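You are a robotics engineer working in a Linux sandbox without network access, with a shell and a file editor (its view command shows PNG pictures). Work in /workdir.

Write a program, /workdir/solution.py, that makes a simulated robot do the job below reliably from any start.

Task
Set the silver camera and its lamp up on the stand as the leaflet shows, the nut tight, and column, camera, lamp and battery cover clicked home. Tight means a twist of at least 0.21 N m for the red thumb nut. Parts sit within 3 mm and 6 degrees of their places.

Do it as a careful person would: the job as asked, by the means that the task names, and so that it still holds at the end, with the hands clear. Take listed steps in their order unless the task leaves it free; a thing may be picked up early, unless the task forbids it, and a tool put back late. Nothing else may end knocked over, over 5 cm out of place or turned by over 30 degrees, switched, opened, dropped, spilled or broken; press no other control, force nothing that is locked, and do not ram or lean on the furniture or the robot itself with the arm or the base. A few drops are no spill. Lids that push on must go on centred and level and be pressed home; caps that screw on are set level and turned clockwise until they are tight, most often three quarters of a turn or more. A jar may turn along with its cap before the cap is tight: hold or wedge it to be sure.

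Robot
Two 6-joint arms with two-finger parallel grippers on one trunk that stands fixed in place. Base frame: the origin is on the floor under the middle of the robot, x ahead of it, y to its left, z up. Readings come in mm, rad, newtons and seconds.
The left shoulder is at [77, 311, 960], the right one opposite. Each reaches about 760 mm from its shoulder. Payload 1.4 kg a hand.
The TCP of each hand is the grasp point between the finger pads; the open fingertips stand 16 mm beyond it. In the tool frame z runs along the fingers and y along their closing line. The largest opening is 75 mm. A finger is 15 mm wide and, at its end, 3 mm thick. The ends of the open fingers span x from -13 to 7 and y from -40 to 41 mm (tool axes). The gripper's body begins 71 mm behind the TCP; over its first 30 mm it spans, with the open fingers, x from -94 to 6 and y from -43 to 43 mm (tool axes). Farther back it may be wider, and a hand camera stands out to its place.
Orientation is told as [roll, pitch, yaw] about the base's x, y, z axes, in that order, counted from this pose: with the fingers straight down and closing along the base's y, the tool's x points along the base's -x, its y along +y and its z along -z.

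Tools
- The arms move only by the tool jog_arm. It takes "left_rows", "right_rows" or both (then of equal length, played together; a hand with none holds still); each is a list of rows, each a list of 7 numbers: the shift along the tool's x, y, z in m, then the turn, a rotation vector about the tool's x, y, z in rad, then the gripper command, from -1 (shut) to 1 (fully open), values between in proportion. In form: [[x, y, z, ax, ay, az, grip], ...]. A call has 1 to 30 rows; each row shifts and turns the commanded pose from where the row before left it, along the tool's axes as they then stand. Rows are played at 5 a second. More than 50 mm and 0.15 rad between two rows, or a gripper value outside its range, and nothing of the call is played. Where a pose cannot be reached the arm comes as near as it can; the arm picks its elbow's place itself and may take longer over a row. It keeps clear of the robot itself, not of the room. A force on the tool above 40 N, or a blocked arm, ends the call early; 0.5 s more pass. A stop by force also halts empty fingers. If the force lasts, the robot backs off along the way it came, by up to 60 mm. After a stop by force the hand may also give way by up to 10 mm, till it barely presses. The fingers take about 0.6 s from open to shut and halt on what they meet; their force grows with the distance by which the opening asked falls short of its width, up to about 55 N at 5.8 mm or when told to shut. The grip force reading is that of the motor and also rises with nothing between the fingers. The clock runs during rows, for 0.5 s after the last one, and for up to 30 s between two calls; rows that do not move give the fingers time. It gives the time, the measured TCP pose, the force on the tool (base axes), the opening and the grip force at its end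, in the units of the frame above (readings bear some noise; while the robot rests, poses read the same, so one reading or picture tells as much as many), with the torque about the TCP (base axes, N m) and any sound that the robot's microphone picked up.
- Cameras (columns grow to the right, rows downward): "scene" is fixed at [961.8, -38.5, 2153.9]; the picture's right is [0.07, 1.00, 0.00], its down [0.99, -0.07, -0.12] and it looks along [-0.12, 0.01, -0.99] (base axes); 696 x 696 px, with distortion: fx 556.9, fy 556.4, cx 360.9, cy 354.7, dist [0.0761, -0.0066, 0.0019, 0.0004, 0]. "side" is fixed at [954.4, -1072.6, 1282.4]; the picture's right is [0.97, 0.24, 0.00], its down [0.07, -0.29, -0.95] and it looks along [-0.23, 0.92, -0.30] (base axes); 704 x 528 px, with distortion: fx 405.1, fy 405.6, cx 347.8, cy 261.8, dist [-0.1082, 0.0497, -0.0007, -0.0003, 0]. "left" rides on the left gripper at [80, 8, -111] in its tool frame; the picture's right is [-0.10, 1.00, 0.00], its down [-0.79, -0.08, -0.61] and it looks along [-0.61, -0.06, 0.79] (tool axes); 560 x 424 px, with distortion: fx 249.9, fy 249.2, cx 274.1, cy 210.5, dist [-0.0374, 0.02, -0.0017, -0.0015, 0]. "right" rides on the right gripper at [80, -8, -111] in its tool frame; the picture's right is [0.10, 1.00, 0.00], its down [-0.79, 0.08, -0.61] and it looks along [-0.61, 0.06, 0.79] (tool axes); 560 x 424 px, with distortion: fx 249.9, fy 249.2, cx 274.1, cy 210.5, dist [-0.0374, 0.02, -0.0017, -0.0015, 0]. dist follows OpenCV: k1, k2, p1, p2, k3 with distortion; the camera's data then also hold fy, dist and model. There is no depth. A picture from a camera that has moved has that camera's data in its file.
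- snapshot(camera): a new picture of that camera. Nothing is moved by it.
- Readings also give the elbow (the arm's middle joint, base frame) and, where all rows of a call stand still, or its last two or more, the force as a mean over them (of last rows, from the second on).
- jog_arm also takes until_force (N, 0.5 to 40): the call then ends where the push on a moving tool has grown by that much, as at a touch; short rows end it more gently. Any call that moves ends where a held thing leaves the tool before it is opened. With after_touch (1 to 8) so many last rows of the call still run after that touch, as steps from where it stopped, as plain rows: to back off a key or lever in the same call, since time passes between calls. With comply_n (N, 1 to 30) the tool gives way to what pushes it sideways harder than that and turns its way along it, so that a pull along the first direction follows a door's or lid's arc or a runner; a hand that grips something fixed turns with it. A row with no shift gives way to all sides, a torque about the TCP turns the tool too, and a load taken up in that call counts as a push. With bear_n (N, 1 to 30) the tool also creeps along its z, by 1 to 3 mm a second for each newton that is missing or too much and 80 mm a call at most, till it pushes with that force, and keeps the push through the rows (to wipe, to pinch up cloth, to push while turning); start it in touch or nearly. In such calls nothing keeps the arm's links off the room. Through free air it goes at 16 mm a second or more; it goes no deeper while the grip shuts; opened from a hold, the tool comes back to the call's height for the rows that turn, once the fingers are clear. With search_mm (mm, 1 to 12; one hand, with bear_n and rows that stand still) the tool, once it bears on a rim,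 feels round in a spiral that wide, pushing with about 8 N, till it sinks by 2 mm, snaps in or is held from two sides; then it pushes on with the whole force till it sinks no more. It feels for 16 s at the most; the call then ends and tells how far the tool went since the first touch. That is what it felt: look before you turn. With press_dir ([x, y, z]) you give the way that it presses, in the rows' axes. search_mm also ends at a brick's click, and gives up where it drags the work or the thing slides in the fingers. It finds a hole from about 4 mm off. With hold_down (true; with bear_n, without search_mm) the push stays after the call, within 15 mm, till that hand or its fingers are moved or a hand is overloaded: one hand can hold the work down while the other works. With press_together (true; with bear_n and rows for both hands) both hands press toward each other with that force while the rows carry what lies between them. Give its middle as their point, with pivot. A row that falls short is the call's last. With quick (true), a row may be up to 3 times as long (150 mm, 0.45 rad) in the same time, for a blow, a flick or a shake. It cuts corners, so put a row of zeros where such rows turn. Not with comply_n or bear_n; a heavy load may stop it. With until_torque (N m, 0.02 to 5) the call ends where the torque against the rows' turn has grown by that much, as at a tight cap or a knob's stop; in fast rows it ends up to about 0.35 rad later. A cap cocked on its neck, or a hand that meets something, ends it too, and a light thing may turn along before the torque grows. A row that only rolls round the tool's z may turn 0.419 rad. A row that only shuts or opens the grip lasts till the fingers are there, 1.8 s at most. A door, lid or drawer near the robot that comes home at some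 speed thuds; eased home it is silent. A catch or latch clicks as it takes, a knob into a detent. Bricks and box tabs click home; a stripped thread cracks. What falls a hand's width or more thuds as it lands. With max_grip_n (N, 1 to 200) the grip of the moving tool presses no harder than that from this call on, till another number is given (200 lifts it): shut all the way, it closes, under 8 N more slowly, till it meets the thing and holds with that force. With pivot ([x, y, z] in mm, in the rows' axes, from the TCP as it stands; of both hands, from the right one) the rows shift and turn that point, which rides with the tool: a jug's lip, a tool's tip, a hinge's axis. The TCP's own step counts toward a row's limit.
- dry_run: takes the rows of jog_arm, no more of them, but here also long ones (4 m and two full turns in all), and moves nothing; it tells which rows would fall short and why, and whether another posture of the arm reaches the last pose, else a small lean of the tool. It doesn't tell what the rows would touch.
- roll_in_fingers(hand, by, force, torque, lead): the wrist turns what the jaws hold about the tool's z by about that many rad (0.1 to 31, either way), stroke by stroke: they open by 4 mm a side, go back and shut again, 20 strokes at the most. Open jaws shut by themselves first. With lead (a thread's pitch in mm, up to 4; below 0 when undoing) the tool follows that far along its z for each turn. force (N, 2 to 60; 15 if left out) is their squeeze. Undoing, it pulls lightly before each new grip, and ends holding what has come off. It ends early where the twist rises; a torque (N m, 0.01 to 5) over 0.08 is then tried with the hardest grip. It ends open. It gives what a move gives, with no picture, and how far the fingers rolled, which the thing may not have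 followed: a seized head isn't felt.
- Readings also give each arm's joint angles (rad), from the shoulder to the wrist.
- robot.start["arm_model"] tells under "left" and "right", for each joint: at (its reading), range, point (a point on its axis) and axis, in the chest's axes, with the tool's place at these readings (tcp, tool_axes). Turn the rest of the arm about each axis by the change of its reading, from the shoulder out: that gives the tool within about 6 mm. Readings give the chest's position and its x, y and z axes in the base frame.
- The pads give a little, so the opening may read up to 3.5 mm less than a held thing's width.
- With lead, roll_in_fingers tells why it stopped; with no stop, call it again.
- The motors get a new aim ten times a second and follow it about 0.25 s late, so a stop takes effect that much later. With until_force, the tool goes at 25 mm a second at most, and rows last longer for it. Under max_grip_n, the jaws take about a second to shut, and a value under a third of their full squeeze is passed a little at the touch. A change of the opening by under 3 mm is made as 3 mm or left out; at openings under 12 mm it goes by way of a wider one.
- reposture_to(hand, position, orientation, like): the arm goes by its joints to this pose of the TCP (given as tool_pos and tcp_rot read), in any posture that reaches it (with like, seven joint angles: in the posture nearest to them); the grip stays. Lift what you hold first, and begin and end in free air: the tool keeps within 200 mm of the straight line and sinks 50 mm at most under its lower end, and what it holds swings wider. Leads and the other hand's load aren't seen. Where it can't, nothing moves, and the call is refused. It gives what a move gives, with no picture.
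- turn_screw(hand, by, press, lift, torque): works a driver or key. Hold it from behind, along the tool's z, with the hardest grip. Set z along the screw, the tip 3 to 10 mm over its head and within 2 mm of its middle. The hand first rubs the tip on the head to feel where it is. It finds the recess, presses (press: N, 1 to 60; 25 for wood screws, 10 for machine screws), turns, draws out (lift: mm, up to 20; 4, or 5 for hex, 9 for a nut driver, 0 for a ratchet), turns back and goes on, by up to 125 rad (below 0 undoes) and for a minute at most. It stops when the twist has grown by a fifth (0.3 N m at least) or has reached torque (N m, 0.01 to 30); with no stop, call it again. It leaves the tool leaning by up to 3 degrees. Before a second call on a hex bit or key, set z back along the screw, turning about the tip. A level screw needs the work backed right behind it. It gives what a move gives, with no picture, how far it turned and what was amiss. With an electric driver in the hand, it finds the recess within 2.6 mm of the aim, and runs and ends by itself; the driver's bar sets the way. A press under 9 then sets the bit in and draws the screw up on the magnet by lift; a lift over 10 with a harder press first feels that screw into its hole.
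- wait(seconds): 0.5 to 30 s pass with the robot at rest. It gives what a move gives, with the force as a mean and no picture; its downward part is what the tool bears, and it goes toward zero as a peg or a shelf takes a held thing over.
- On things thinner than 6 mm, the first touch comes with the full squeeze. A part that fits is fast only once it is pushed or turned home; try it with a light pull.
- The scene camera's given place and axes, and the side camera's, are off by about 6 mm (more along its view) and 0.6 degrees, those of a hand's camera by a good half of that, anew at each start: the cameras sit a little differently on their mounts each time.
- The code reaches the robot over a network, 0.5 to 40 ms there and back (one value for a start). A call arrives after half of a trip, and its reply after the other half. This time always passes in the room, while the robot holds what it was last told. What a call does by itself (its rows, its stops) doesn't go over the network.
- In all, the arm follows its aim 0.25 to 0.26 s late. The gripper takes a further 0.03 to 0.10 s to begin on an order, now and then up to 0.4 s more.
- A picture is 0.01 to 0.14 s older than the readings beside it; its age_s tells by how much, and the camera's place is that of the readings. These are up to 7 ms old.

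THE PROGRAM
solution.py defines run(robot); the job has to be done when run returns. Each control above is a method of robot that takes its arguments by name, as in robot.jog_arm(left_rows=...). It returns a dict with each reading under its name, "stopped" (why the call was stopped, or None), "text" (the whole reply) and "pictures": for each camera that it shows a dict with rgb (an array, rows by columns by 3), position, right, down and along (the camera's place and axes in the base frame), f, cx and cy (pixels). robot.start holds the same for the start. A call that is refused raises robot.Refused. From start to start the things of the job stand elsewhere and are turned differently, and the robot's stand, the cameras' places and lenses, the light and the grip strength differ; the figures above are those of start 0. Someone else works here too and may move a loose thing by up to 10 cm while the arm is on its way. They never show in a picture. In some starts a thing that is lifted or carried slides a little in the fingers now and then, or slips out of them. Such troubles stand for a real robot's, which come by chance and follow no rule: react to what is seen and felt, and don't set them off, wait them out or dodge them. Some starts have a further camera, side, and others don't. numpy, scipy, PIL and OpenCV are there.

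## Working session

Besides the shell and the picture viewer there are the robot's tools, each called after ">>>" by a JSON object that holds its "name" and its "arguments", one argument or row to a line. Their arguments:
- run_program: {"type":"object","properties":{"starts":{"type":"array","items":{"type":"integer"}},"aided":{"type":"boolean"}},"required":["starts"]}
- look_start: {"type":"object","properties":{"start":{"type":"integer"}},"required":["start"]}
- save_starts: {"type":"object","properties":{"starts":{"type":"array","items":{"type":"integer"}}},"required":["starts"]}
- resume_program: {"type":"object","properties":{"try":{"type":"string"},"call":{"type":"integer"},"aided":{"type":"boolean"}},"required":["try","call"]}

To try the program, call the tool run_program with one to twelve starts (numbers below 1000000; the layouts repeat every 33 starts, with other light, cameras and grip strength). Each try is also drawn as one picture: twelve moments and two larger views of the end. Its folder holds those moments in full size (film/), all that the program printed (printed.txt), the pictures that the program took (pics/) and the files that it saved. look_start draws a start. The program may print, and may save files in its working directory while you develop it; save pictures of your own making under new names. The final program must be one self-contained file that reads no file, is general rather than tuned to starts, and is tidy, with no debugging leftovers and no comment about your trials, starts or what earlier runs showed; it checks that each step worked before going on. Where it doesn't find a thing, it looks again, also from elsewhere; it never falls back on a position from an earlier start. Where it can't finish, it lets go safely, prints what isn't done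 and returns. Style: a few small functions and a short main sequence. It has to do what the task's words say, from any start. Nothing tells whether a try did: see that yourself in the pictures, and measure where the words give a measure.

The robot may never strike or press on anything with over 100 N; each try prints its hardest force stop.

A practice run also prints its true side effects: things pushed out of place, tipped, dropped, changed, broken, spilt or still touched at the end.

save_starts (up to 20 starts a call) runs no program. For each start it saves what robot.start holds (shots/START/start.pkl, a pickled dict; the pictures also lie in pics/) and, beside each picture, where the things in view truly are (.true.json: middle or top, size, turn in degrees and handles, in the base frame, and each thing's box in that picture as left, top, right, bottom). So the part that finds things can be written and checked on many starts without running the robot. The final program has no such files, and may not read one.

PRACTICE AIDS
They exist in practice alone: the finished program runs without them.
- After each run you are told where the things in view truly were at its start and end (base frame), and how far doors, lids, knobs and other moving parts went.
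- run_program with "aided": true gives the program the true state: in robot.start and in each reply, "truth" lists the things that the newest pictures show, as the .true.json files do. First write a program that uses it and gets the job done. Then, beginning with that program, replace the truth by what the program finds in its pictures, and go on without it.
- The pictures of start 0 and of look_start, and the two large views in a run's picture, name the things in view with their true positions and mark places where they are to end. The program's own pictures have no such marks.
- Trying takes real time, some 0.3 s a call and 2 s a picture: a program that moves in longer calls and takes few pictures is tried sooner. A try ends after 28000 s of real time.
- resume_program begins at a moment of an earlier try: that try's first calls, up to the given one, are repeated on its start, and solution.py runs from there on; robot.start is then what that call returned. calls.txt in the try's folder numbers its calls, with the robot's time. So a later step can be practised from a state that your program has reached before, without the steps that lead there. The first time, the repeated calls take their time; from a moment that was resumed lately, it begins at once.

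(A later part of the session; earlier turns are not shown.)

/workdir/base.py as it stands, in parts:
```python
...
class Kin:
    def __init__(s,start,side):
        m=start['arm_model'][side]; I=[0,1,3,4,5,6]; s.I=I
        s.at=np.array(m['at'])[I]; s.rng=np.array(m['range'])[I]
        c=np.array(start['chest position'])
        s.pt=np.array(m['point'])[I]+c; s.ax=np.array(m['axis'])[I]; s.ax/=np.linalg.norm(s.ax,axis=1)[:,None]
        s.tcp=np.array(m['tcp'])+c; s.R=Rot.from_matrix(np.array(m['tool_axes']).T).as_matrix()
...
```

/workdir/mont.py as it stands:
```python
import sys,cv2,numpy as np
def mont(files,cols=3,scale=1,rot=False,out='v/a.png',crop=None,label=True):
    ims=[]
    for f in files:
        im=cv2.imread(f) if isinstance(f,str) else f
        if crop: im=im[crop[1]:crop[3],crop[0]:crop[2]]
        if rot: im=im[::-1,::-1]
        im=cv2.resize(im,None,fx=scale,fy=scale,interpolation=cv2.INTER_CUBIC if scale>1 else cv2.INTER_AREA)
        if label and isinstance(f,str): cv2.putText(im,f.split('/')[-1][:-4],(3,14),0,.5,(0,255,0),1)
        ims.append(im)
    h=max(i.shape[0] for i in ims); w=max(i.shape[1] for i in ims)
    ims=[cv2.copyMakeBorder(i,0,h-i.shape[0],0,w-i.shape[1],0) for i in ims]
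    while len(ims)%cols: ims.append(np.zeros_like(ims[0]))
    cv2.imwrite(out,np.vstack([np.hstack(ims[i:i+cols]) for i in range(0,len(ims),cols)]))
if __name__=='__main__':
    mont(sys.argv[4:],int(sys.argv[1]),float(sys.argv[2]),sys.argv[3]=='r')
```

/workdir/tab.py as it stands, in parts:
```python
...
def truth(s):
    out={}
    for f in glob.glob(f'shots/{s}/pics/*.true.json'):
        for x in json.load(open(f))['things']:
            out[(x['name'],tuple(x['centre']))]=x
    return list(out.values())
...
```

View /workdir/v/a.png

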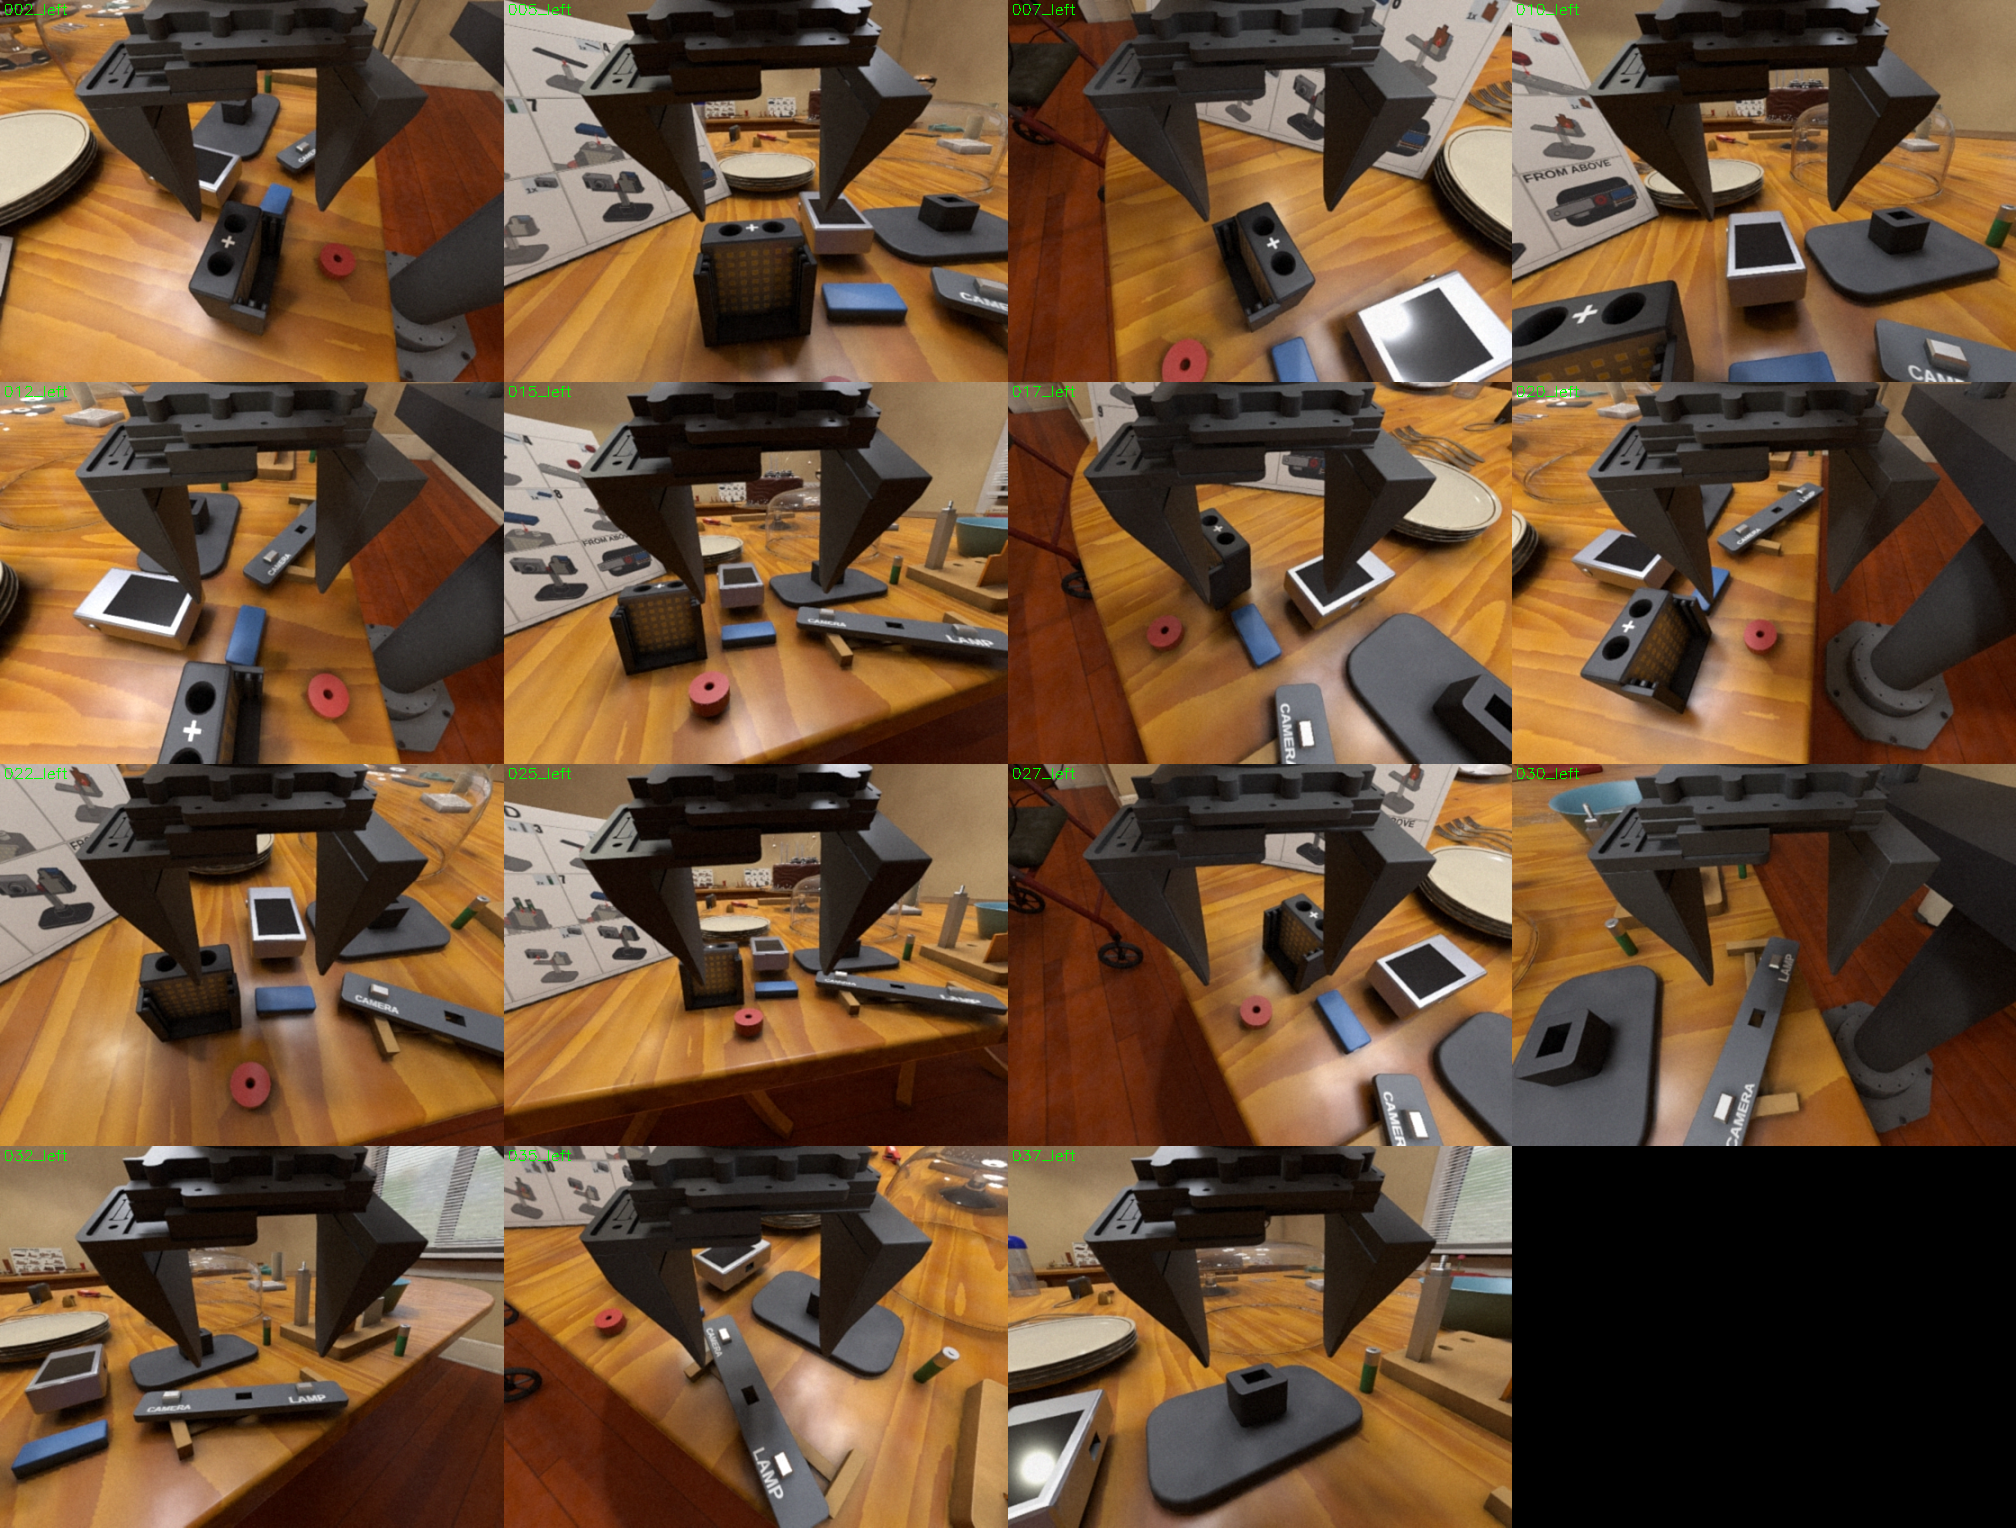

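```bash
cd /workdir; R=runs/008_start0; ls $R/pics/*right.png | xargs -n1 basename | tr '\n' ' '; python3 -c "
from mont import *;import glob
f=sorted(glob.glob('$R/pics/*right.png'))[1:]
mont(f,4,1,True,crop=(60,0,500,260))
"
```

```text
000_right.png 042_right.png 045_right.png 047_right.png 050_right.png 053_right.png 055_right.png 058_right.png 060_right.png 062_right.png 
```

View /workdir/v/a.png

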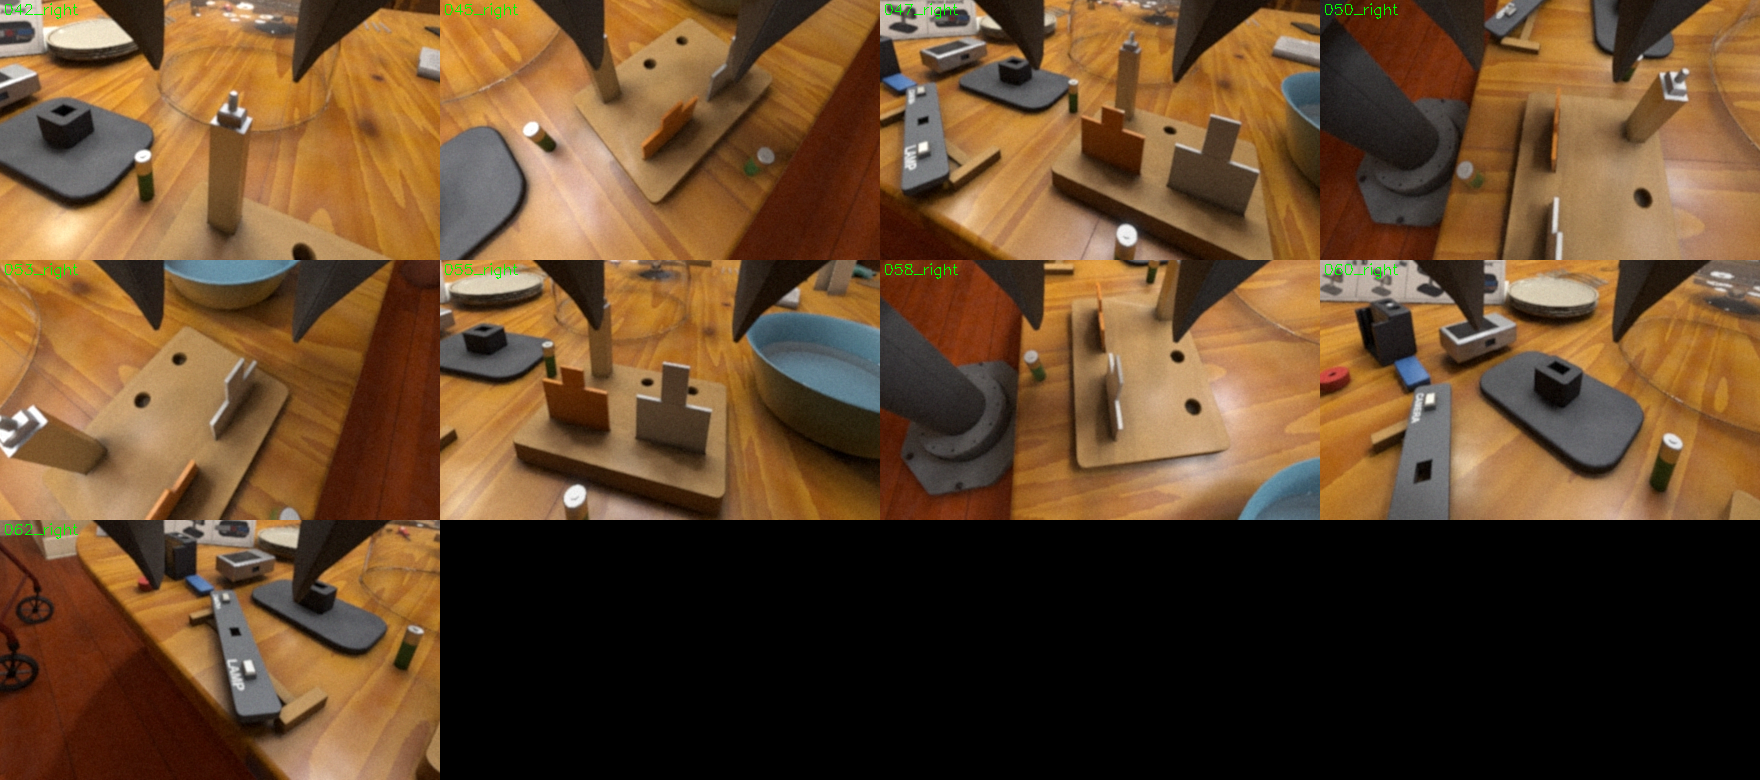

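```bash
cd /workdir; cat >> mont.py <<'E'
def crop(run,n,side,x,y,w,size=480,gam=1.0):
    im=cv2.imread(f'runs/{run}/pics/{n:03d}_{side}.png')[::-1,::-1]
    M=np.array([[size/w,0,size/2-x*size/w],[0,size/w,size/2-y*size/w]])
    im=cv2.warpAffine(im,M,(size,size),flags=cv2.INTER_CUBIC)
    return (255*(im/255.)**gam).astype(np.uint8)
E
python3 -c "
from mont import *
r='008_start0'
mont([crop(r,42,'right',288,280,60),crop(r,42,'right',285,385,70),crop(r,50,'right',400,265,90),crop(r,37,'left',275,275,90,gam=.6),
crop(r,2,'left',265,295,160,gam=.5),crop(r,5,'left',280,315,160,gam=.5),crop(r,7,'left',282,295,150,gam=.5),crop(r,20,'left',150,295,160,gam=.5),
crop(r,37,'left',70,330,150,gam=.7),crop(r,35,'left',300,370,110,gam=.7),crop(r,35,'left',268,280,60,gam=.7),crop(r,22,'left',278,358,70,gam=.7)],4)
"
```

```text
(no output)
```

View /workdir/v/a.png

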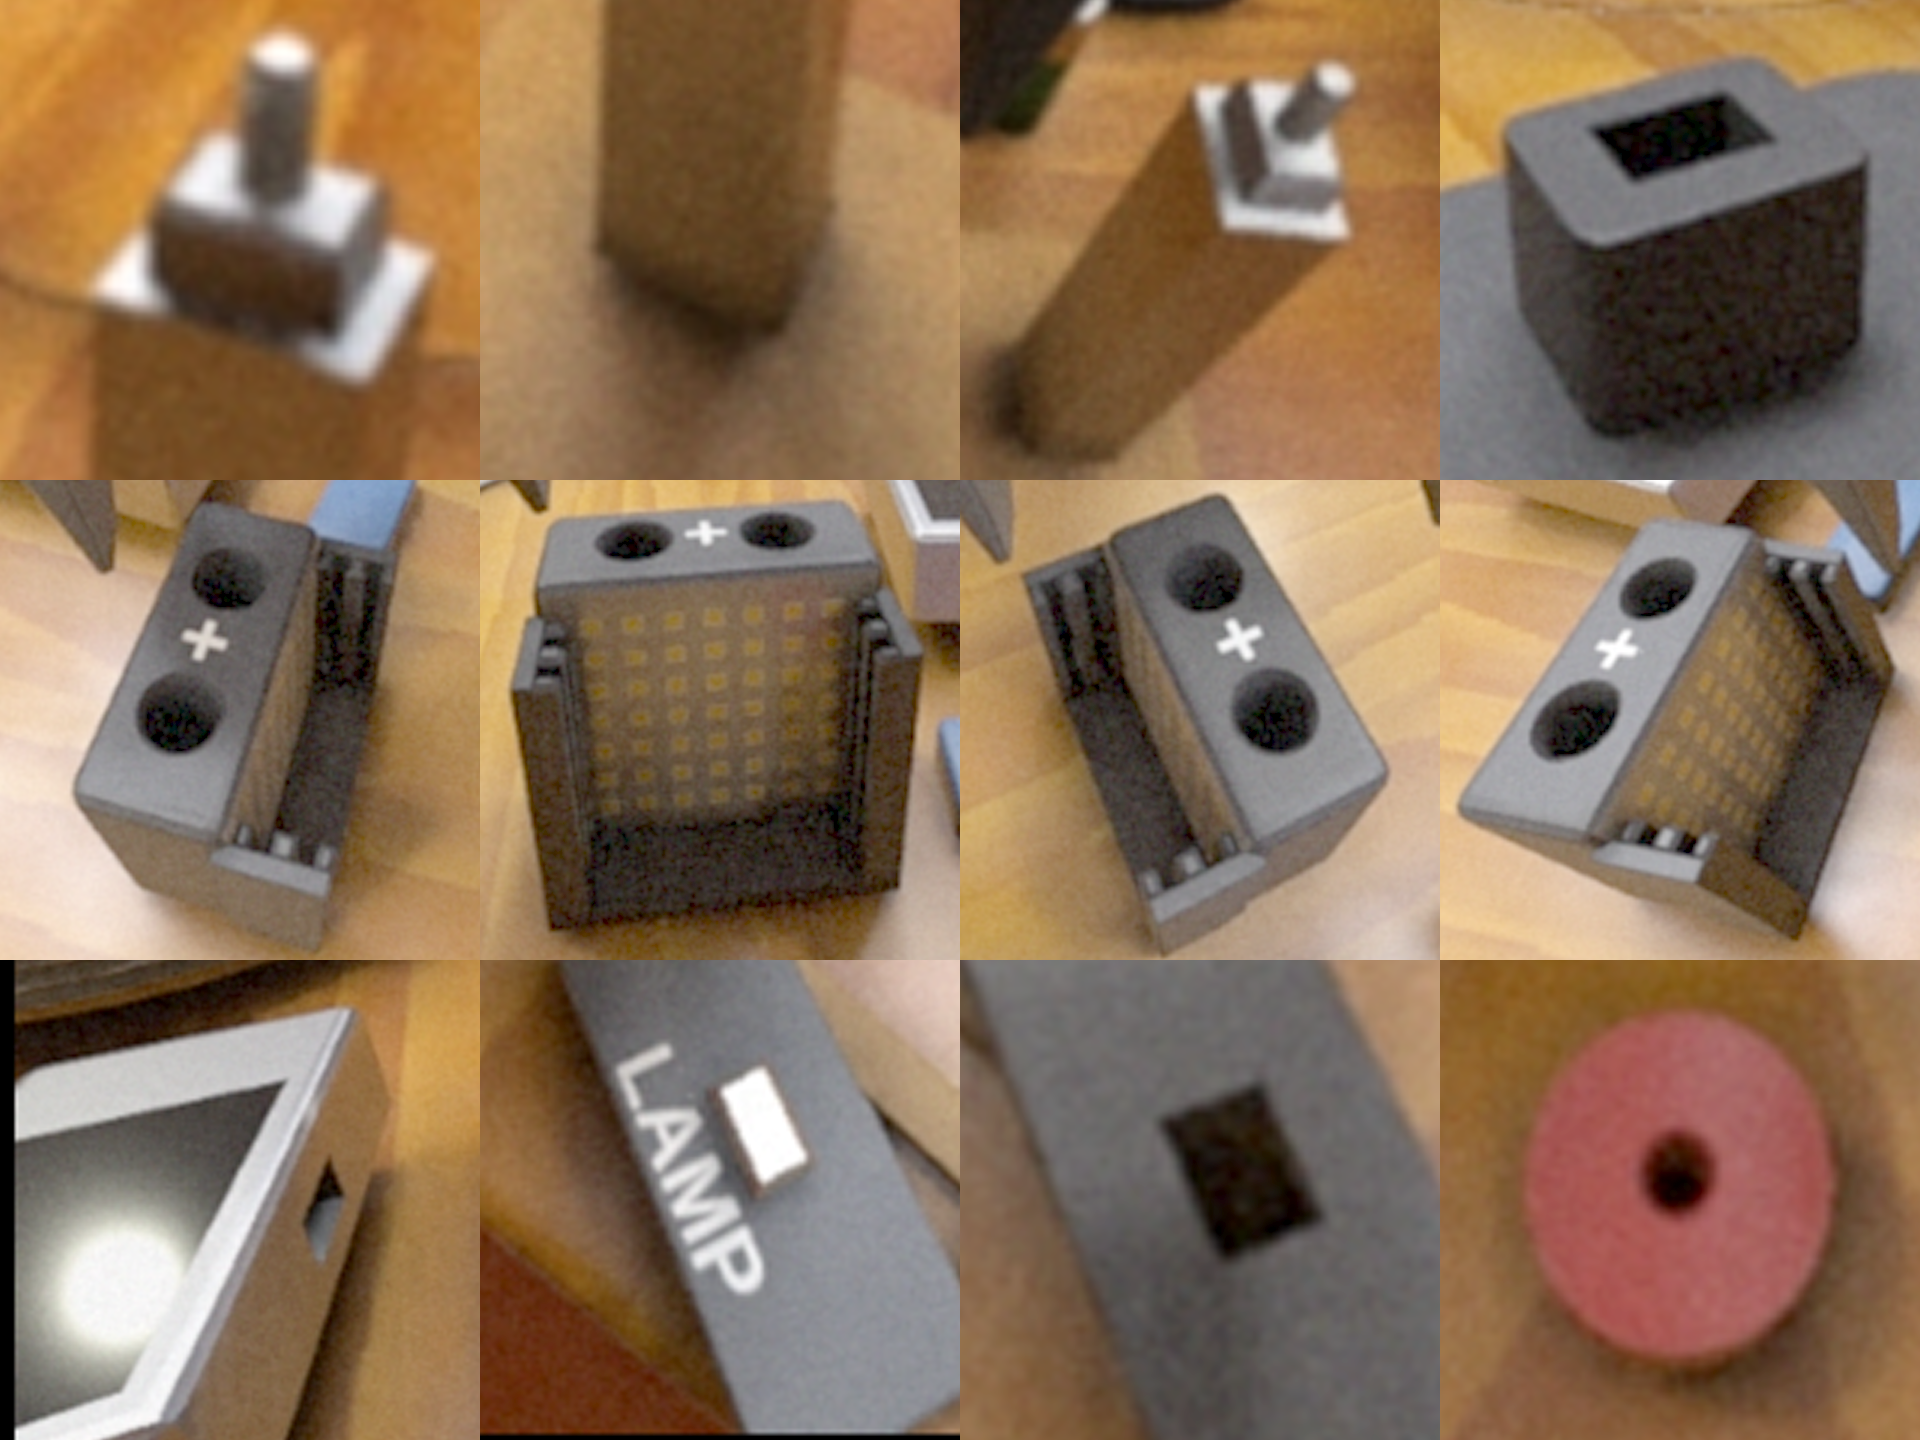

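```bash
mkdir -p /workdir/src; cd /workdir; cat > src/a_geom.py <<'E'
import itertools

import cv2
import numpy as np
from scipy.spatial import ConvexHull
from scipy.spatial.transform import Rotation

DEG = np.pi / 180
X, Y, Z = np.eye(3)


# ---------------------------------------------------------------- poses (4 x 4, mm)

def pose(p=(0, 0, 0), R=None):
    T = np.eye(4)
    T[:3, 3] = p
    if R is not None:
        T[:3, :3] = R
    return T


def shift(x=0, y=0, z=0):
    return pose((x, y, z))


def rotation(vector):
    return cv2.Rodrigues(np.asarray(vector, float))[0]


def rotvec(R):
    return Rotation.from_matrix(R[:3, :3]).as_rotvec()


def turn(axis, degrees):
    return pose(R=rotation(np.asarray(axis) * degrees * DEG))


def inv(T):
    return pose(-T[:3, :3].T @ T[:3, 3], T[:3, :3].T)


def apply(T, points):
    return np.asarray(points) @ T[:3, :3].T + T[:3, 3]


def expand(twist):
    return pose(twist[:3], rotation(twist[3:]))


def twist_of(T):
    return np.r_[T[:3, 3], rotvec(T)]


def skew(v):
    return np.array([[0, -v[2], v[1]], [v[2], 0, -v[0]], [-v[1], v[0], 0]])


def adjoint(T):
    R = T[:3, :3]
    return np.block([[R, skew(T[:3, 3]) @ R], [np.zeros((3, 3)), R]])


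def unit(v):
    v = np.asarray(v, float)
    return v / (np.linalg.norm(v, axis=-1, keepdims=True) + 1e-12)


def blend(A, B, s):
    return pose(A[:3, 3] + s * (B[:3, 3] - A[:3, 3]), A[:3, :3] @ rotation(s * rotvec(inv(A) @ B)))


def heading(v):
    return np.degrees(np.arctan2(v[1], v[0]))


def angle(a, b):
    return np.degrees(np.arccos(np.clip(unit(a) @ unit(b), -1, 1)))


def spread(*sigmas):
    """Covariance of a twist from three lengths (mm) and three angles (degrees)."""
    return np.diag((np.array(sigmas, float) * [1, 1, 1, DEG, DEG, DEG]) ** 2)


# ---------------------------------------------------------------- shapes

def rect(w, d, radius=0, x=0, y=0):
    """Counter-clockwise outline of a rectangle, its corners rounded by radius."""
    arc = np.linspace(0, 90, 5) if radius else [0]
    return np.array([(x + sx * (w / 2 - radius) + radius * np.cos((90 * k + a) * DEG),
                      y + sy * (d / 2 - radius) + radius * np.sin((90 * k + a) * DEG))
                     for k, (sx, sy) in enumerate([(1, 1), (-1, 1), (-1, -1), (1, -1)]) for a in arc])


def disc(diameter, x=0, y=0, n=20):
    a = np.arange(n) * 2 * np.pi / n
    return np.c_[x + np.cos(a) * diameter * .504, y + np.sin(a) * diameter * .504]


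class Shape:
    """Convex solids, which hide and collide, and the edges that a camera can see on them."""

    def __init__(self):
        self.solids, self.rows, self.patches = [], [], []

    def edge(self, at, a, b, n1, n2, smooth=0, bevel=0, shade=0, weight=1):
        """n1 and n2 are the normals of the faces that meet; shade is +1 where the left side is the brighter."""
        R = at[:3, :3]
        self.rows.append(np.r_[apply(at, a), apply(at, b), R @ n1, R @ n2, smooth, bevel, shade, weight])

    def solid(self, corners):
        corners = np.asarray(corners, float)
        planes = ConvexHull(corners).equations
        planes = planes[np.unique(planes.round(4), axis=0, return_index=True)[1]]
        self.solids.append((planes, corners))

    def prism(self, outline, z0, z1, at=np.eye(4), bevel=0, top=1, bottom=1, sides=1):
        """top, bottom and sides weigh those edges; 0 leaves them out."""
        n = len(outline)
        low, high = np.c_[outline, [z0] * n], np.c_[outline, [z1] * n]
        normals = unit(np.cross(np.roll(low, -1, 0) - low, Z))
        for i in range(n):
            j = (i + 1) % n
            self.edge(at, high[i], high[j], normals[i], Z, 0, bevel, 0, top)
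            self.edge(at, low[i], low[j], normals[i], -Z, 0, bevel, 0, bottom)
            smooth = normals[i] @ normals[j] > .8
            self.edge(at, low[j], high[j], normals[i], normals[j], smooth, 0 if smooth else bevel, 0, sides)
        self.solid(apply(at, np.r_[low, high]))

    def mark(self, outline, z, at=np.eye(4), shade=-1, weight=1.5):
        """A darker (-1) or brighter (+1) figure on a face that looks along +z."""
        points = np.c_[outline, [z] * len(outline)]
        for a, b in zip(points, np.roll(points, -1, 0)):
            self.edge(at, a, b, Z, Z, 0, 0, shade, weight)

    def done(self):
        rows = np.array([r for r in self.rows if r[-1] > 0]).reshape(-1, 16)
        self.a, self.b, self.n1, self.n2 = np.split(rows[:, :12], 4, 1)
        self.smooth, self.bevel, self.shade, self.weight = rows[:, 12:].T
        self.corners = np.concatenate([c for _, c in self.solids])
        self.middle = (self.corners.min(0) + self.corners.max(0)) / 2
        self.radius = np.linalg.norm(self.corners - self.middle, axis=1).max()
        return self

    def hides(self, eye, points, grow):
        """Which points lie behind the shape (grown by so many mm), seen from the eye."""
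        hidden = np.zeros(len(points), bool)
        rays = points - eye
        along = np.clip(rays @ (self.middle - eye) / (rays * rays).sum(1), 0, 1)
        near = np.linalg.norm(eye + along[:, None] * rays - self.middle, axis=1) < self.radius + 2 * abs(grow)
        if near.any():
            for planes, _ in self.solids:
                rate = rays[near] @ planes[:, :3].T
                rate[abs(rate) < 1e-9] = 1e-9
                t = (grow - planes[:, :3] @ eye - planes[:, 3]) / rate
                enter = np.where(rate < 0, t, 0).max(1)
                hidden[near] |= enter < np.where(rate > 0, t, 1).min(1).clip(max=1)
        return hidden

    def gap(self, points):
        """A lower bound of each point's distance from the shape; negative inside."""
        return np.min([(points @ p[:, :3].T + p[:, 3]).max(1) for p, _ in self.solids], 0)

    def edge_points(self, index, fraction, eye):
        """Points on edges as the eye sees them: a rounded edge lies a little inside the sharp one."""
        a, b, n1, n2 = self.a[index], self.b[index], self.n1[index], self.n2[index]
        points = a + fraction[:, None] * (b - a)
        ray = eye - points
        both = ((n1 * ray).sum(1) > 0) & ((n2 * ray).sum(1) > 0)
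        rim = unit(np.cross(b - a, ray))
        rim *= np.sign((rim * (n1 + n2)).sum(1))[:, None]
        return points + self.bevel[index, None] * (np.where(both[:, None], unit(n1 + n2), rim) - n1 - n2), ~both
E
cat > src/c_vision.py <<'E'
# ---------------------------------------------------------------- pictures and edge fitting

class Picture:
    """A picture with the lens distortion taken out, and the edge evidence in it."""

    def __init__(self, data):
        self.K = np.array([[data['f'], 0, data['cx']], [0, data.get('fy', data['f']), data['cy']], [0, 0, 1]])
        self.size = np.array(data['rgb'].shape[1::-1])
        maps = cv2.initUndistortRectifyMap(self.K, np.array(data.get('dist', np.zeros(5)), float), None, self.K,
                                           tuple(map(int, self.size)), cv2.CV_32FC1)
        self.rgb = cv2.remap(data['rgb'].astype(np.float32), *maps, cv2.INTER_CUBIC,
                             borderMode=cv2.BORDER_REPLICATE).clip(0, 255)
        self.valid = (np.minimum(*maps) > 2) & (maps[0] < self.size[0] - 3) & (maps[1] < self.size[1] - 3)
        self.told = pose(data['position'], Rotation.from_matrix(np.c_[data['right'], data['down'], data['along']]).as_matrix())
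        soft = cv2.GaussianBlur(self.rgb, (0, 0), .7)
        self.gx, self.gy = (cv2.Scharr(soft, -1, *d) / 32 for d in ((1, 0), (0, 1)))
        self.level = cv2.GaussianBlur(self.rgb.mean(2), (0, 0), 3) * .03 + 1.5
        self.maps = {}

    def project(self, points):
        return points[..., :2] / points[..., 2:].clip(min=1) * self.K.diagonal()[:2] + self.K[:2, 2]

    def ray(self, pixels):
        return np.c_[(np.atleast_2d(pixels) - self.K[:2, 2]) / self.K.diagonal()[:2], np.ones(len(np.atleast_2d(pixels)))]

    def inside(self, pixels):
        ok = ((pixels > 3) & (pixels < self.size - 4)).all(-1)
        u, v = np.where(ok[..., None], pixels, 0).astype(int).T
        return ok & self.valid[v, u].T

    @staticmethod
    def read(image, pixels):
        pixels = pixels.astype(np.float32)
        return cv2.remap(image, pixels[..., 0], pixels[..., 1], cv2.INTER_LINEAR, borderMode=cv2.BORDER_REPLICATE)

    def evidence(self, blur):
        """Edge evidence from 0 to 1 in 24 layers: 8 directions of any shade, then 16 that tell dark from bright."""
        if 0 not in self.maps:
            xx, xy, yy = (cv2.GaussianBlur((a * b).mean(2), (0, 0), .7)
                          for a, b in ((self.gx, self.gx), (self.gx, self.gy), (self.gy, self.gy)))
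            strength = np.sqrt(np.hypot(xx - yy, 2 * xy))
            direction = np.arctan2(2 * xy, xx - yy) / 2
            crest = (strength / (cv2.dilate(strength, np.ones((3, 3))) + 1e-3)) ** 2
            strength = crest * strength ** 2 / (strength ** 2 + self.level ** 2) * self.valid
            gx, gy = self.gx.mean(2), self.gy.mean(2)
            layers = [strength * np.cos(direction - k * np.pi / 8) ** 8 for k in range(8)]
            layers += [layers[k % 8] * (gx * np.cos(k * np.pi / 8) + gy * np.sin(k * np.pi / 8) > 0) for k in range(16)]
            self.maps[0] = np.array(layers, np.float32)
        if blur not in self.maps:
            self.maps[blur] = np.array([cv2.GaussianBlur(m, (0, 0), blur) for m in self.maps[0]]) * np.sqrt(1 + blur ** 2 / 1.2)
        return self.maps[blur]


class Outline:
    """Sample points on the visible edges of a shape at pose T (camera frame); others are (shape, pose, margin)."""

    def __init__(self, picture, shape, T, others=(), step=2.5):
        eye = inv(T)[:3, 3]
        rays = unit(eye - (shape.a + shape.b) / 2)
        f1, f2 = (shape.n1 * rays).sum(1), (shape.n2 * rays).sum(1)
        seen = np.where(shape.smooth > 0, f1 * f2 < 0, np.maximum(f1, f2) > .08)
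        a, b = apply(T, shape.a), apply(T, shape.b)
        length = np.linalg.norm(picture.project(b) - picture.project(a), axis=1).clip(max=800) / step
        counts = np.ceil(length).astype(int) * (seen & (np.minimum(a[:, 2], b[:, 2]) > 15) & (length > .2))
        index = np.repeat(np.arange(len(counts)), counts)
        fraction = (np.arange(len(index)) - np.repeat(np.cumsum(counts) - counts, counts) + .5) / counts[index]
        points, rim = shape.edge_points(index, fraction, eye)
        keep = picture.inside(picture.project(apply(T, points)))
        keep[keep] = ~shape.hides(eye, points[keep] + unit(eye - points[keep]) * (.3 + 2 * shape.bevel[index[keep], None]), -.2)
        for other, place, margin in others:
            keep[keep] = ~other.hides(inv(place)[:3, 3], apply(inv(place) @ T, points[keep]), margin)
        self.index, self.fraction, self.points = index[keep], fraction[keep], points[keep]
        index = self.index
        self.shade = shape.shade[index]
        self.weight = (shape.weight * length / counts.clip(min=1))[index] * np.where(rim[keep] | (self.shade != 0), 1, .6)
        seen_at = apply(T, self.points)
        self.pixels = picture.project(seen_at)
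        self.tangent = unit(picture.project(b[index]) - picture.project(a[index]))
        self.normal = self.tangent[:, ::-1] * [1, -1]
        lens = np.zeros((len(index), 2, 3))
        lens[:, 0, 0] = lens[:, 1, 1] = 1
        lens[:, :, 2] = -seen_at[:, :2] / seen_at[:, 2:]
        lens = (lens * picture.K[0, 0] / seen_at[:, 2, None, None]) @ T[:3, :3]
        self.flow = np.concatenate([lens, np.cross(self.points[:, None], lens)], 2)
        self.J = np.einsum('ni,nij->nj', self.normal, self.flow)

    def __len__(self):
        return len(self.index)

    def scores(self, picture, pixels, blur, some=slice(None)):
        """Mean edge evidence under the samples, for each set of pixel places."""
        normal = self.normal[some] * np.where(self.shade[some] < 0, -1, 1)[:, None]
        direction = np.round(np.arctan2(normal[:, 1], normal[:, 0]) * 8 / np.pi).astype(int)
        layer = np.where(self.shade[some] == 0, direction % 8, 8 + direction % 16)
        u = (pixels[..., 0] + .5).clip(0, picture.size[0] - 1).astype(int)
        v = (pixels[..., 1] + .5).clip(0, picture.size[1] - 1).astype(int)
        return picture.evidence(blur)[layer, v, u] @ self.weight[some] / self.weight[some].sum()

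    def offsets(self, picture, reach):
        """For each sample, how far along its normal the likeliest edge lies, and how clear that edge is."""
        steps = np.arange(-2 * reach - 1, 2 * reach + 1.1, .5)
        line = self.pixels[:, None] + steps[None, :, None] * self.normal[:, None]
        gx, gy = (sum(picture.read(g, line + s * self.tangent[:, None]) for s in (-1.3, 0, 1.3)) / 3
                  for g in (picture.gx, picture.gy))
        across = gx * self.normal[:, None, :1] + gy * self.normal[:, None, 1:]
        along = gx * self.tangent[:, None, :1] + gy * self.tangent[:, None, 1:]
        size = np.sqrt((across ** 2).mean(2))
        clear = (size ** 2 - 3 * (along ** 2).mean(2)).clip(min=0) * (across.mean(2) * self.shade[:, None] >= 0)
        clear = clear / (clear + picture.read(picture.level, self.pixels[None]).T ** 2)
        left, mid, right = size[:, :-2], size[:, 1:-1], size[:, 2:]
        place = steps[1:-1] + .25 * (right - left) / (2 * mid - left - right).clip(min=1e-6)
        merit = ((mid >= left) & (mid > right)) * clear[:, 1:-1] * mid ** .3 * np.exp(-.5 * (steps[1:-1] / reach) ** 2)
        rows, best = np.arange(len(self)), merit.argmax(1)
        found = merit[rows, best] > 0
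        return np.where(found, place[rows, best], 0), clear[rows, best + 1] * found


def search(picture, shape, T, cov, others, keep=3):
    """The few poses within the spread cov about T that the edge evidence favours most."""
    line = Outline(picture, shape, T, others)
    if len(line) < 8:
        return []
    some = slice(None, None, len(line) // 150 + 1)
    flow, rng = line.flow[some], np.random.default_rng(0)
    metric = np.einsum('nij,nik->jk', flow, flow) / len(flow)
    root = np.linalg.cholesky(cov + spread(*[.01] * 6))
    sizes, axes = np.linalg.eigh(root.T @ metric @ root)
    sizes, axes = np.sqrt(sizes.clip(min=1e-9)), root @ axes
    if sizes.max() < .8:
        return [T]
    blur = 1 if sizes.max() < 3 else 2 if sizes.max() < 10 else 3
    count = int(np.clip(np.prod(np.maximum(1, 3 * sizes / blur)) * 6, 300, 12000))
    draws = rng.normal(size=(count, 6)) * 1.2 * (sizes > .4 * blur)
    for blur, width in ((blur, blur), (min(blur, 2), .6 * blur), (1, .6), (1, 0)):
        twists = (draws @ axes.T).astype(np.float32)
        pixels = line.pixels[some].astype(np.float32) + (twists @ flow.reshape(-1, 6).T.astype(np.float32)).reshape(len(draws), -1, 2)
        merit = line.scores(picture, pixels, blur, some) - .004 * (draws ** 2).sum(1)
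        best = []
        for i in np.argsort(-merit)[:400]:
            if len(best) < (12 if width else keep) and all(np.linalg.norm((draws[i] - b) * sizes) > 1.5 * blur for b in best):
                best.append(draws[i])
        draws = np.repeat(best, 80, 0)
        draws += rng.normal(size=draws.shape) * np.minimum(width / sizes, .7) * (np.arange(len(draws)) % 80 > 0)[:, None]
    return [T @ expand(axes @ b) for b in best]


class Fit:
    """A shape's pose (camera frame) drawn onto the edges of a picture, from a start near it and a prior."""

    def __init__(self, picture, shape, T, prior, cov, others):
        stiffness = np.linalg.inv(cov + spread(*[.01] * 6))
        self.quality = self.merit = self.amount = 0
        self.T, self.info = T, np.zeros((6, 6))
        for reach in (2, 1.5, 1, 1):
            line = Outline(picture, shape, self.T, others)
            if len(line) < 8:
                return
            offset, clear = line.offsets(picture, reach)
            off_prior, step = twist_of(inv(prior) @ self.T), np.zeros(6)
            for _ in range(4):
                agree = 1 / (1 + ((offset - line.J @ step) / (.5 * reach)) ** 2) ** 2
                weight = line.weight * clear * agree / PIXEL_NOISE ** 2
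                self.info = line.J.T @ (weight[:, None] * line.J)
                pull = line.J.T @ (weight * offset)
                step = np.linalg.solve(self.info + stiffness, pull - stiffness @ off_prior)
            self.T = self.T @ expand(step)
        self.pull = pull - self.info @ step
        self.line, self.offset, self.trust = line, offset - line.J @ step, weight
        self.amount = line.weight.sum()
        self.quality = (line.weight * clear * np.exp(-.5 * (self.offset / .8) ** 2)).sum() / self.amount
        off_prior = twist_of(inv(prior) @ self.T)
        self.surprise = np.sqrt(off_prior @ stiffness @ off_prior)
        self.merit = self.quality - .004 * self.surprise ** 2


PIXEL_NOISE = .9


def locate(picture, shape, prior, cov, others=()):
    fits = [Fit(picture, shape, T, prior, cov, others) for T in search(picture, shape, prior, cov, others)]
    return max(fits, key=lambda fit: fit.merit, default=None)
E
cat > dev.py <<'E'
import glob,json,pickle,sys,os,time
for _f in sorted(glob.glob('/workdir/src/[a-y]_*.py')): exec(compile(open(_f).read(),_f,'exec'))
from mont import mont
np.set_printoptions(precision=2,suppress=True,linewidth=200)
def loadpic(f):
    d=json.load(open(f[:-4]+'.json')); d['rgb']=cv2.imread(f)[:,:,::-1]; return d
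def draw(pic,items,s=2,others=None,box=None,gam=.7,flip=True,step=1.5):
    x0,y0,x1,y1=box or (0,0,*pic.size)
    M=np.array([[s,0,-x0*s],[0,s,-y0*s]],float)
    im=cv2.warpAffine((255*(pic.rgb[:,:,::-1]/255)**gam).astype(np.uint8),M,(int((x1-x0)*s),int((y1-y0)*s)),flags=cv2.INTER_CUBIC)
    for k,(sh,T) in enumerate(items):
        o=[(a,b,-.2) for j,(a,b) in enumerate(items) if j!=k]+list(others or [])
        l=Outline(pic,sh,T,o,step)
        for p in l.pixels: cv2.circle(im,tuple(np.round((p-[x0,y0])*s*8).astype(int).tolist()),5 if s<4 else 8,(0,255,0),-1,cv2.LINE_AA,3)
    return im[::-1,::-1].copy() if flip else im
E
cat > shapes0.py <<'E'
FRONT=turn(X,90); BACK=turn(X,-90)@turn(Z,180); UNDER=turn(X,180)
G=dict(f_t=10,f_r=25,f_b=1.5,f_bw=42,f_bd=36,f_br=5,f_sw=22.6,f_sd=16.6,
 c_h=108,c_tw=16,c_td=11,c_th=8,c_sd=6,
 b_t=10,b_r=4,b_b=.8,b_sx=65,b_sw=16,b_sd=10,b_hw=16.6,b_hd=11.6,b_sy=0,b_sb=.5,
 n_h=7,n_b=.8,
 l_w=66,l_d=26,l_b=1.5,l_hx=15,l_hd=15,l_rh=64,l_rt=3,l_ry=-11,l_p=9,l_f=4,l_hy=0,
 k_h=58,k_d=28,k_b=1.5,k_sx=10,k_sz=29,k_sw=62,k_sh=44,k_lx=10,k_ld=38,k_lz=29,k_pw=16.6,k_pd=10.6,k_px=0,
 v_b=1.5,a_h=64,a_w=20,d_h=64,d_w=20,h_r=8,h_b=.8,h_hx=10,h_hx2=55,h_hy=40,h_hd=15)
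def shapes(G):
    g=type('g',(),G); S={}
    s=S['foot']=Shape(); s.prism(rect(180,110,g.f_r),0,g.f_t,bevel=g.f_b,bottom=.4); s.prism(rect(g.f_bw,g.f_bd,g.f_br),g.f_t,45,bottom=.5); s.mark(rect(g.f_sw,g.f_sd),45)
    s=S['column']=Shape(); s.prism(rect(22,16),0,g.c_h); s.prism(rect(g.c_tw,g.c_td),g.c_h,g.c_h+g.c_th,bevel=.5); s.prism(disc(g.c_sd),g.c_h+g.c_th,130)
    s=S['bracket']=Shape(); s.prism(rect(200,36,g.b_r),0,g.b_t,bevel=g.b_b); s.mark(rect(g.b_hw,g.b_hd),g.b_t)
    for x in (-1,1): s.prism(rect(g.b_sw,g.b_sd,0,x*g.b_sx,g.b_sy),g.b_t,17,bevel=g.b_sb)
    s=S['nut']=Shape(); s.prism(disc(30),0,17,bevel=g.n_b); s.mark(disc(g.n_h),17)
    s=S['lamp']=Shape(); s.prism(rect(g.l_w,g.l_d),0,70,bevel=g.l_b)
    yf=g.l_d/2-48
    for x in (-1,1):
        s.mark(disc(g.l_hd,x*g.l_hx,g.l_hy),70); s.prism(rect(g.l_rt,g.l_ry-yf,0,x*(36.5-g.l_rt/2),(yf+g.l_ry)/2),0,g.l_rh)
    s.prism(rect(73-2*g.l_rt,-g.l_d/2-yf,0,0,(yf-g.l_d/2)/2),0,g.l_f,sides=0)
    s=S['camera']=Shape(); s.prism(rect(96,g.k_d),0,g.k_h,bevel=g.k_b); s.mark(rect(g.k_sw,g.k_sh,0,-g.k_sx,g.k_sz),g.k_d/2,BACK)
    s.prism(disc(g.k_ld,g.k_lx,g.k_lz),g.k_d/2,44-g.k_d/2,FRONT); s.mark(rect(g.k_pw,g.k_pd,0,g.k_px),0,UNDER)
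    s=S['cover']=Shape(); s.prism(rect(58,26),0,13,bevel=g.v_b)
    s=S['battery']=Shape(); s.prism(disc(14),0,49)
    for n,h,w,H in (('filter',g.a_h,g.a_w,83),('diffuser',g.d_h,g.d_w,100)):
        s=S[n]=Shape(); s.prism(rect(64,3),0,h); s.prism(rect(w,3),h,H,bottom=0)
    s=S['holder']=Shape(); s.prism(rect(190,140,g.h_r),0,22,bevel=g.h_b,bottom=.5)
    for x in (g.h_hx,g.h_hx2): s.mark(disc(g.h_hd,x,g.h_hy),22)
    return {k:s.done() for k,s in S.items()}
NAMES={'photo stand foot':'foot','camera bracket':'bracket','green battery':'battery','amber filter':'filter','white diffuser':'diffuser','square column':'column','red thumb nut':'nut','silver camera':'camera','black photo lamp':'lamp','blue battery cover':'cover','camera parts holder':'holder'}
def truepose(t,S):
    n=NAMES[t['name']]; T=pose(t['centre'])@turn(Z,t['yaw'])@turn(X,t['tilt'] if t['tilt']>80 else 0)
    return T@pose(-S[n].middle)
E
cat > t1.py <<'E'
from dev import *; exec(open('shapes0.py').read()); from tab import truth
S=shapes(G); tr=[(NAMES[t['name']],truepose(t,S)) for t in truth(0) if t['name'] in NAMES]
ims=[]
for f in ['005_left','012_left','035_left','037_left','047_right','058_right']:
    p=Picture(loadpic(f'runs/008_start0/pics/{f}.png'))
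    ims.append(draw(p,[(S[n],inv(p.told)@T) for n,T in tr],1.2,box=(0,0,560,330)))
mont(ims,3)
E
python3 t1.py
```

```text
(no output)
```

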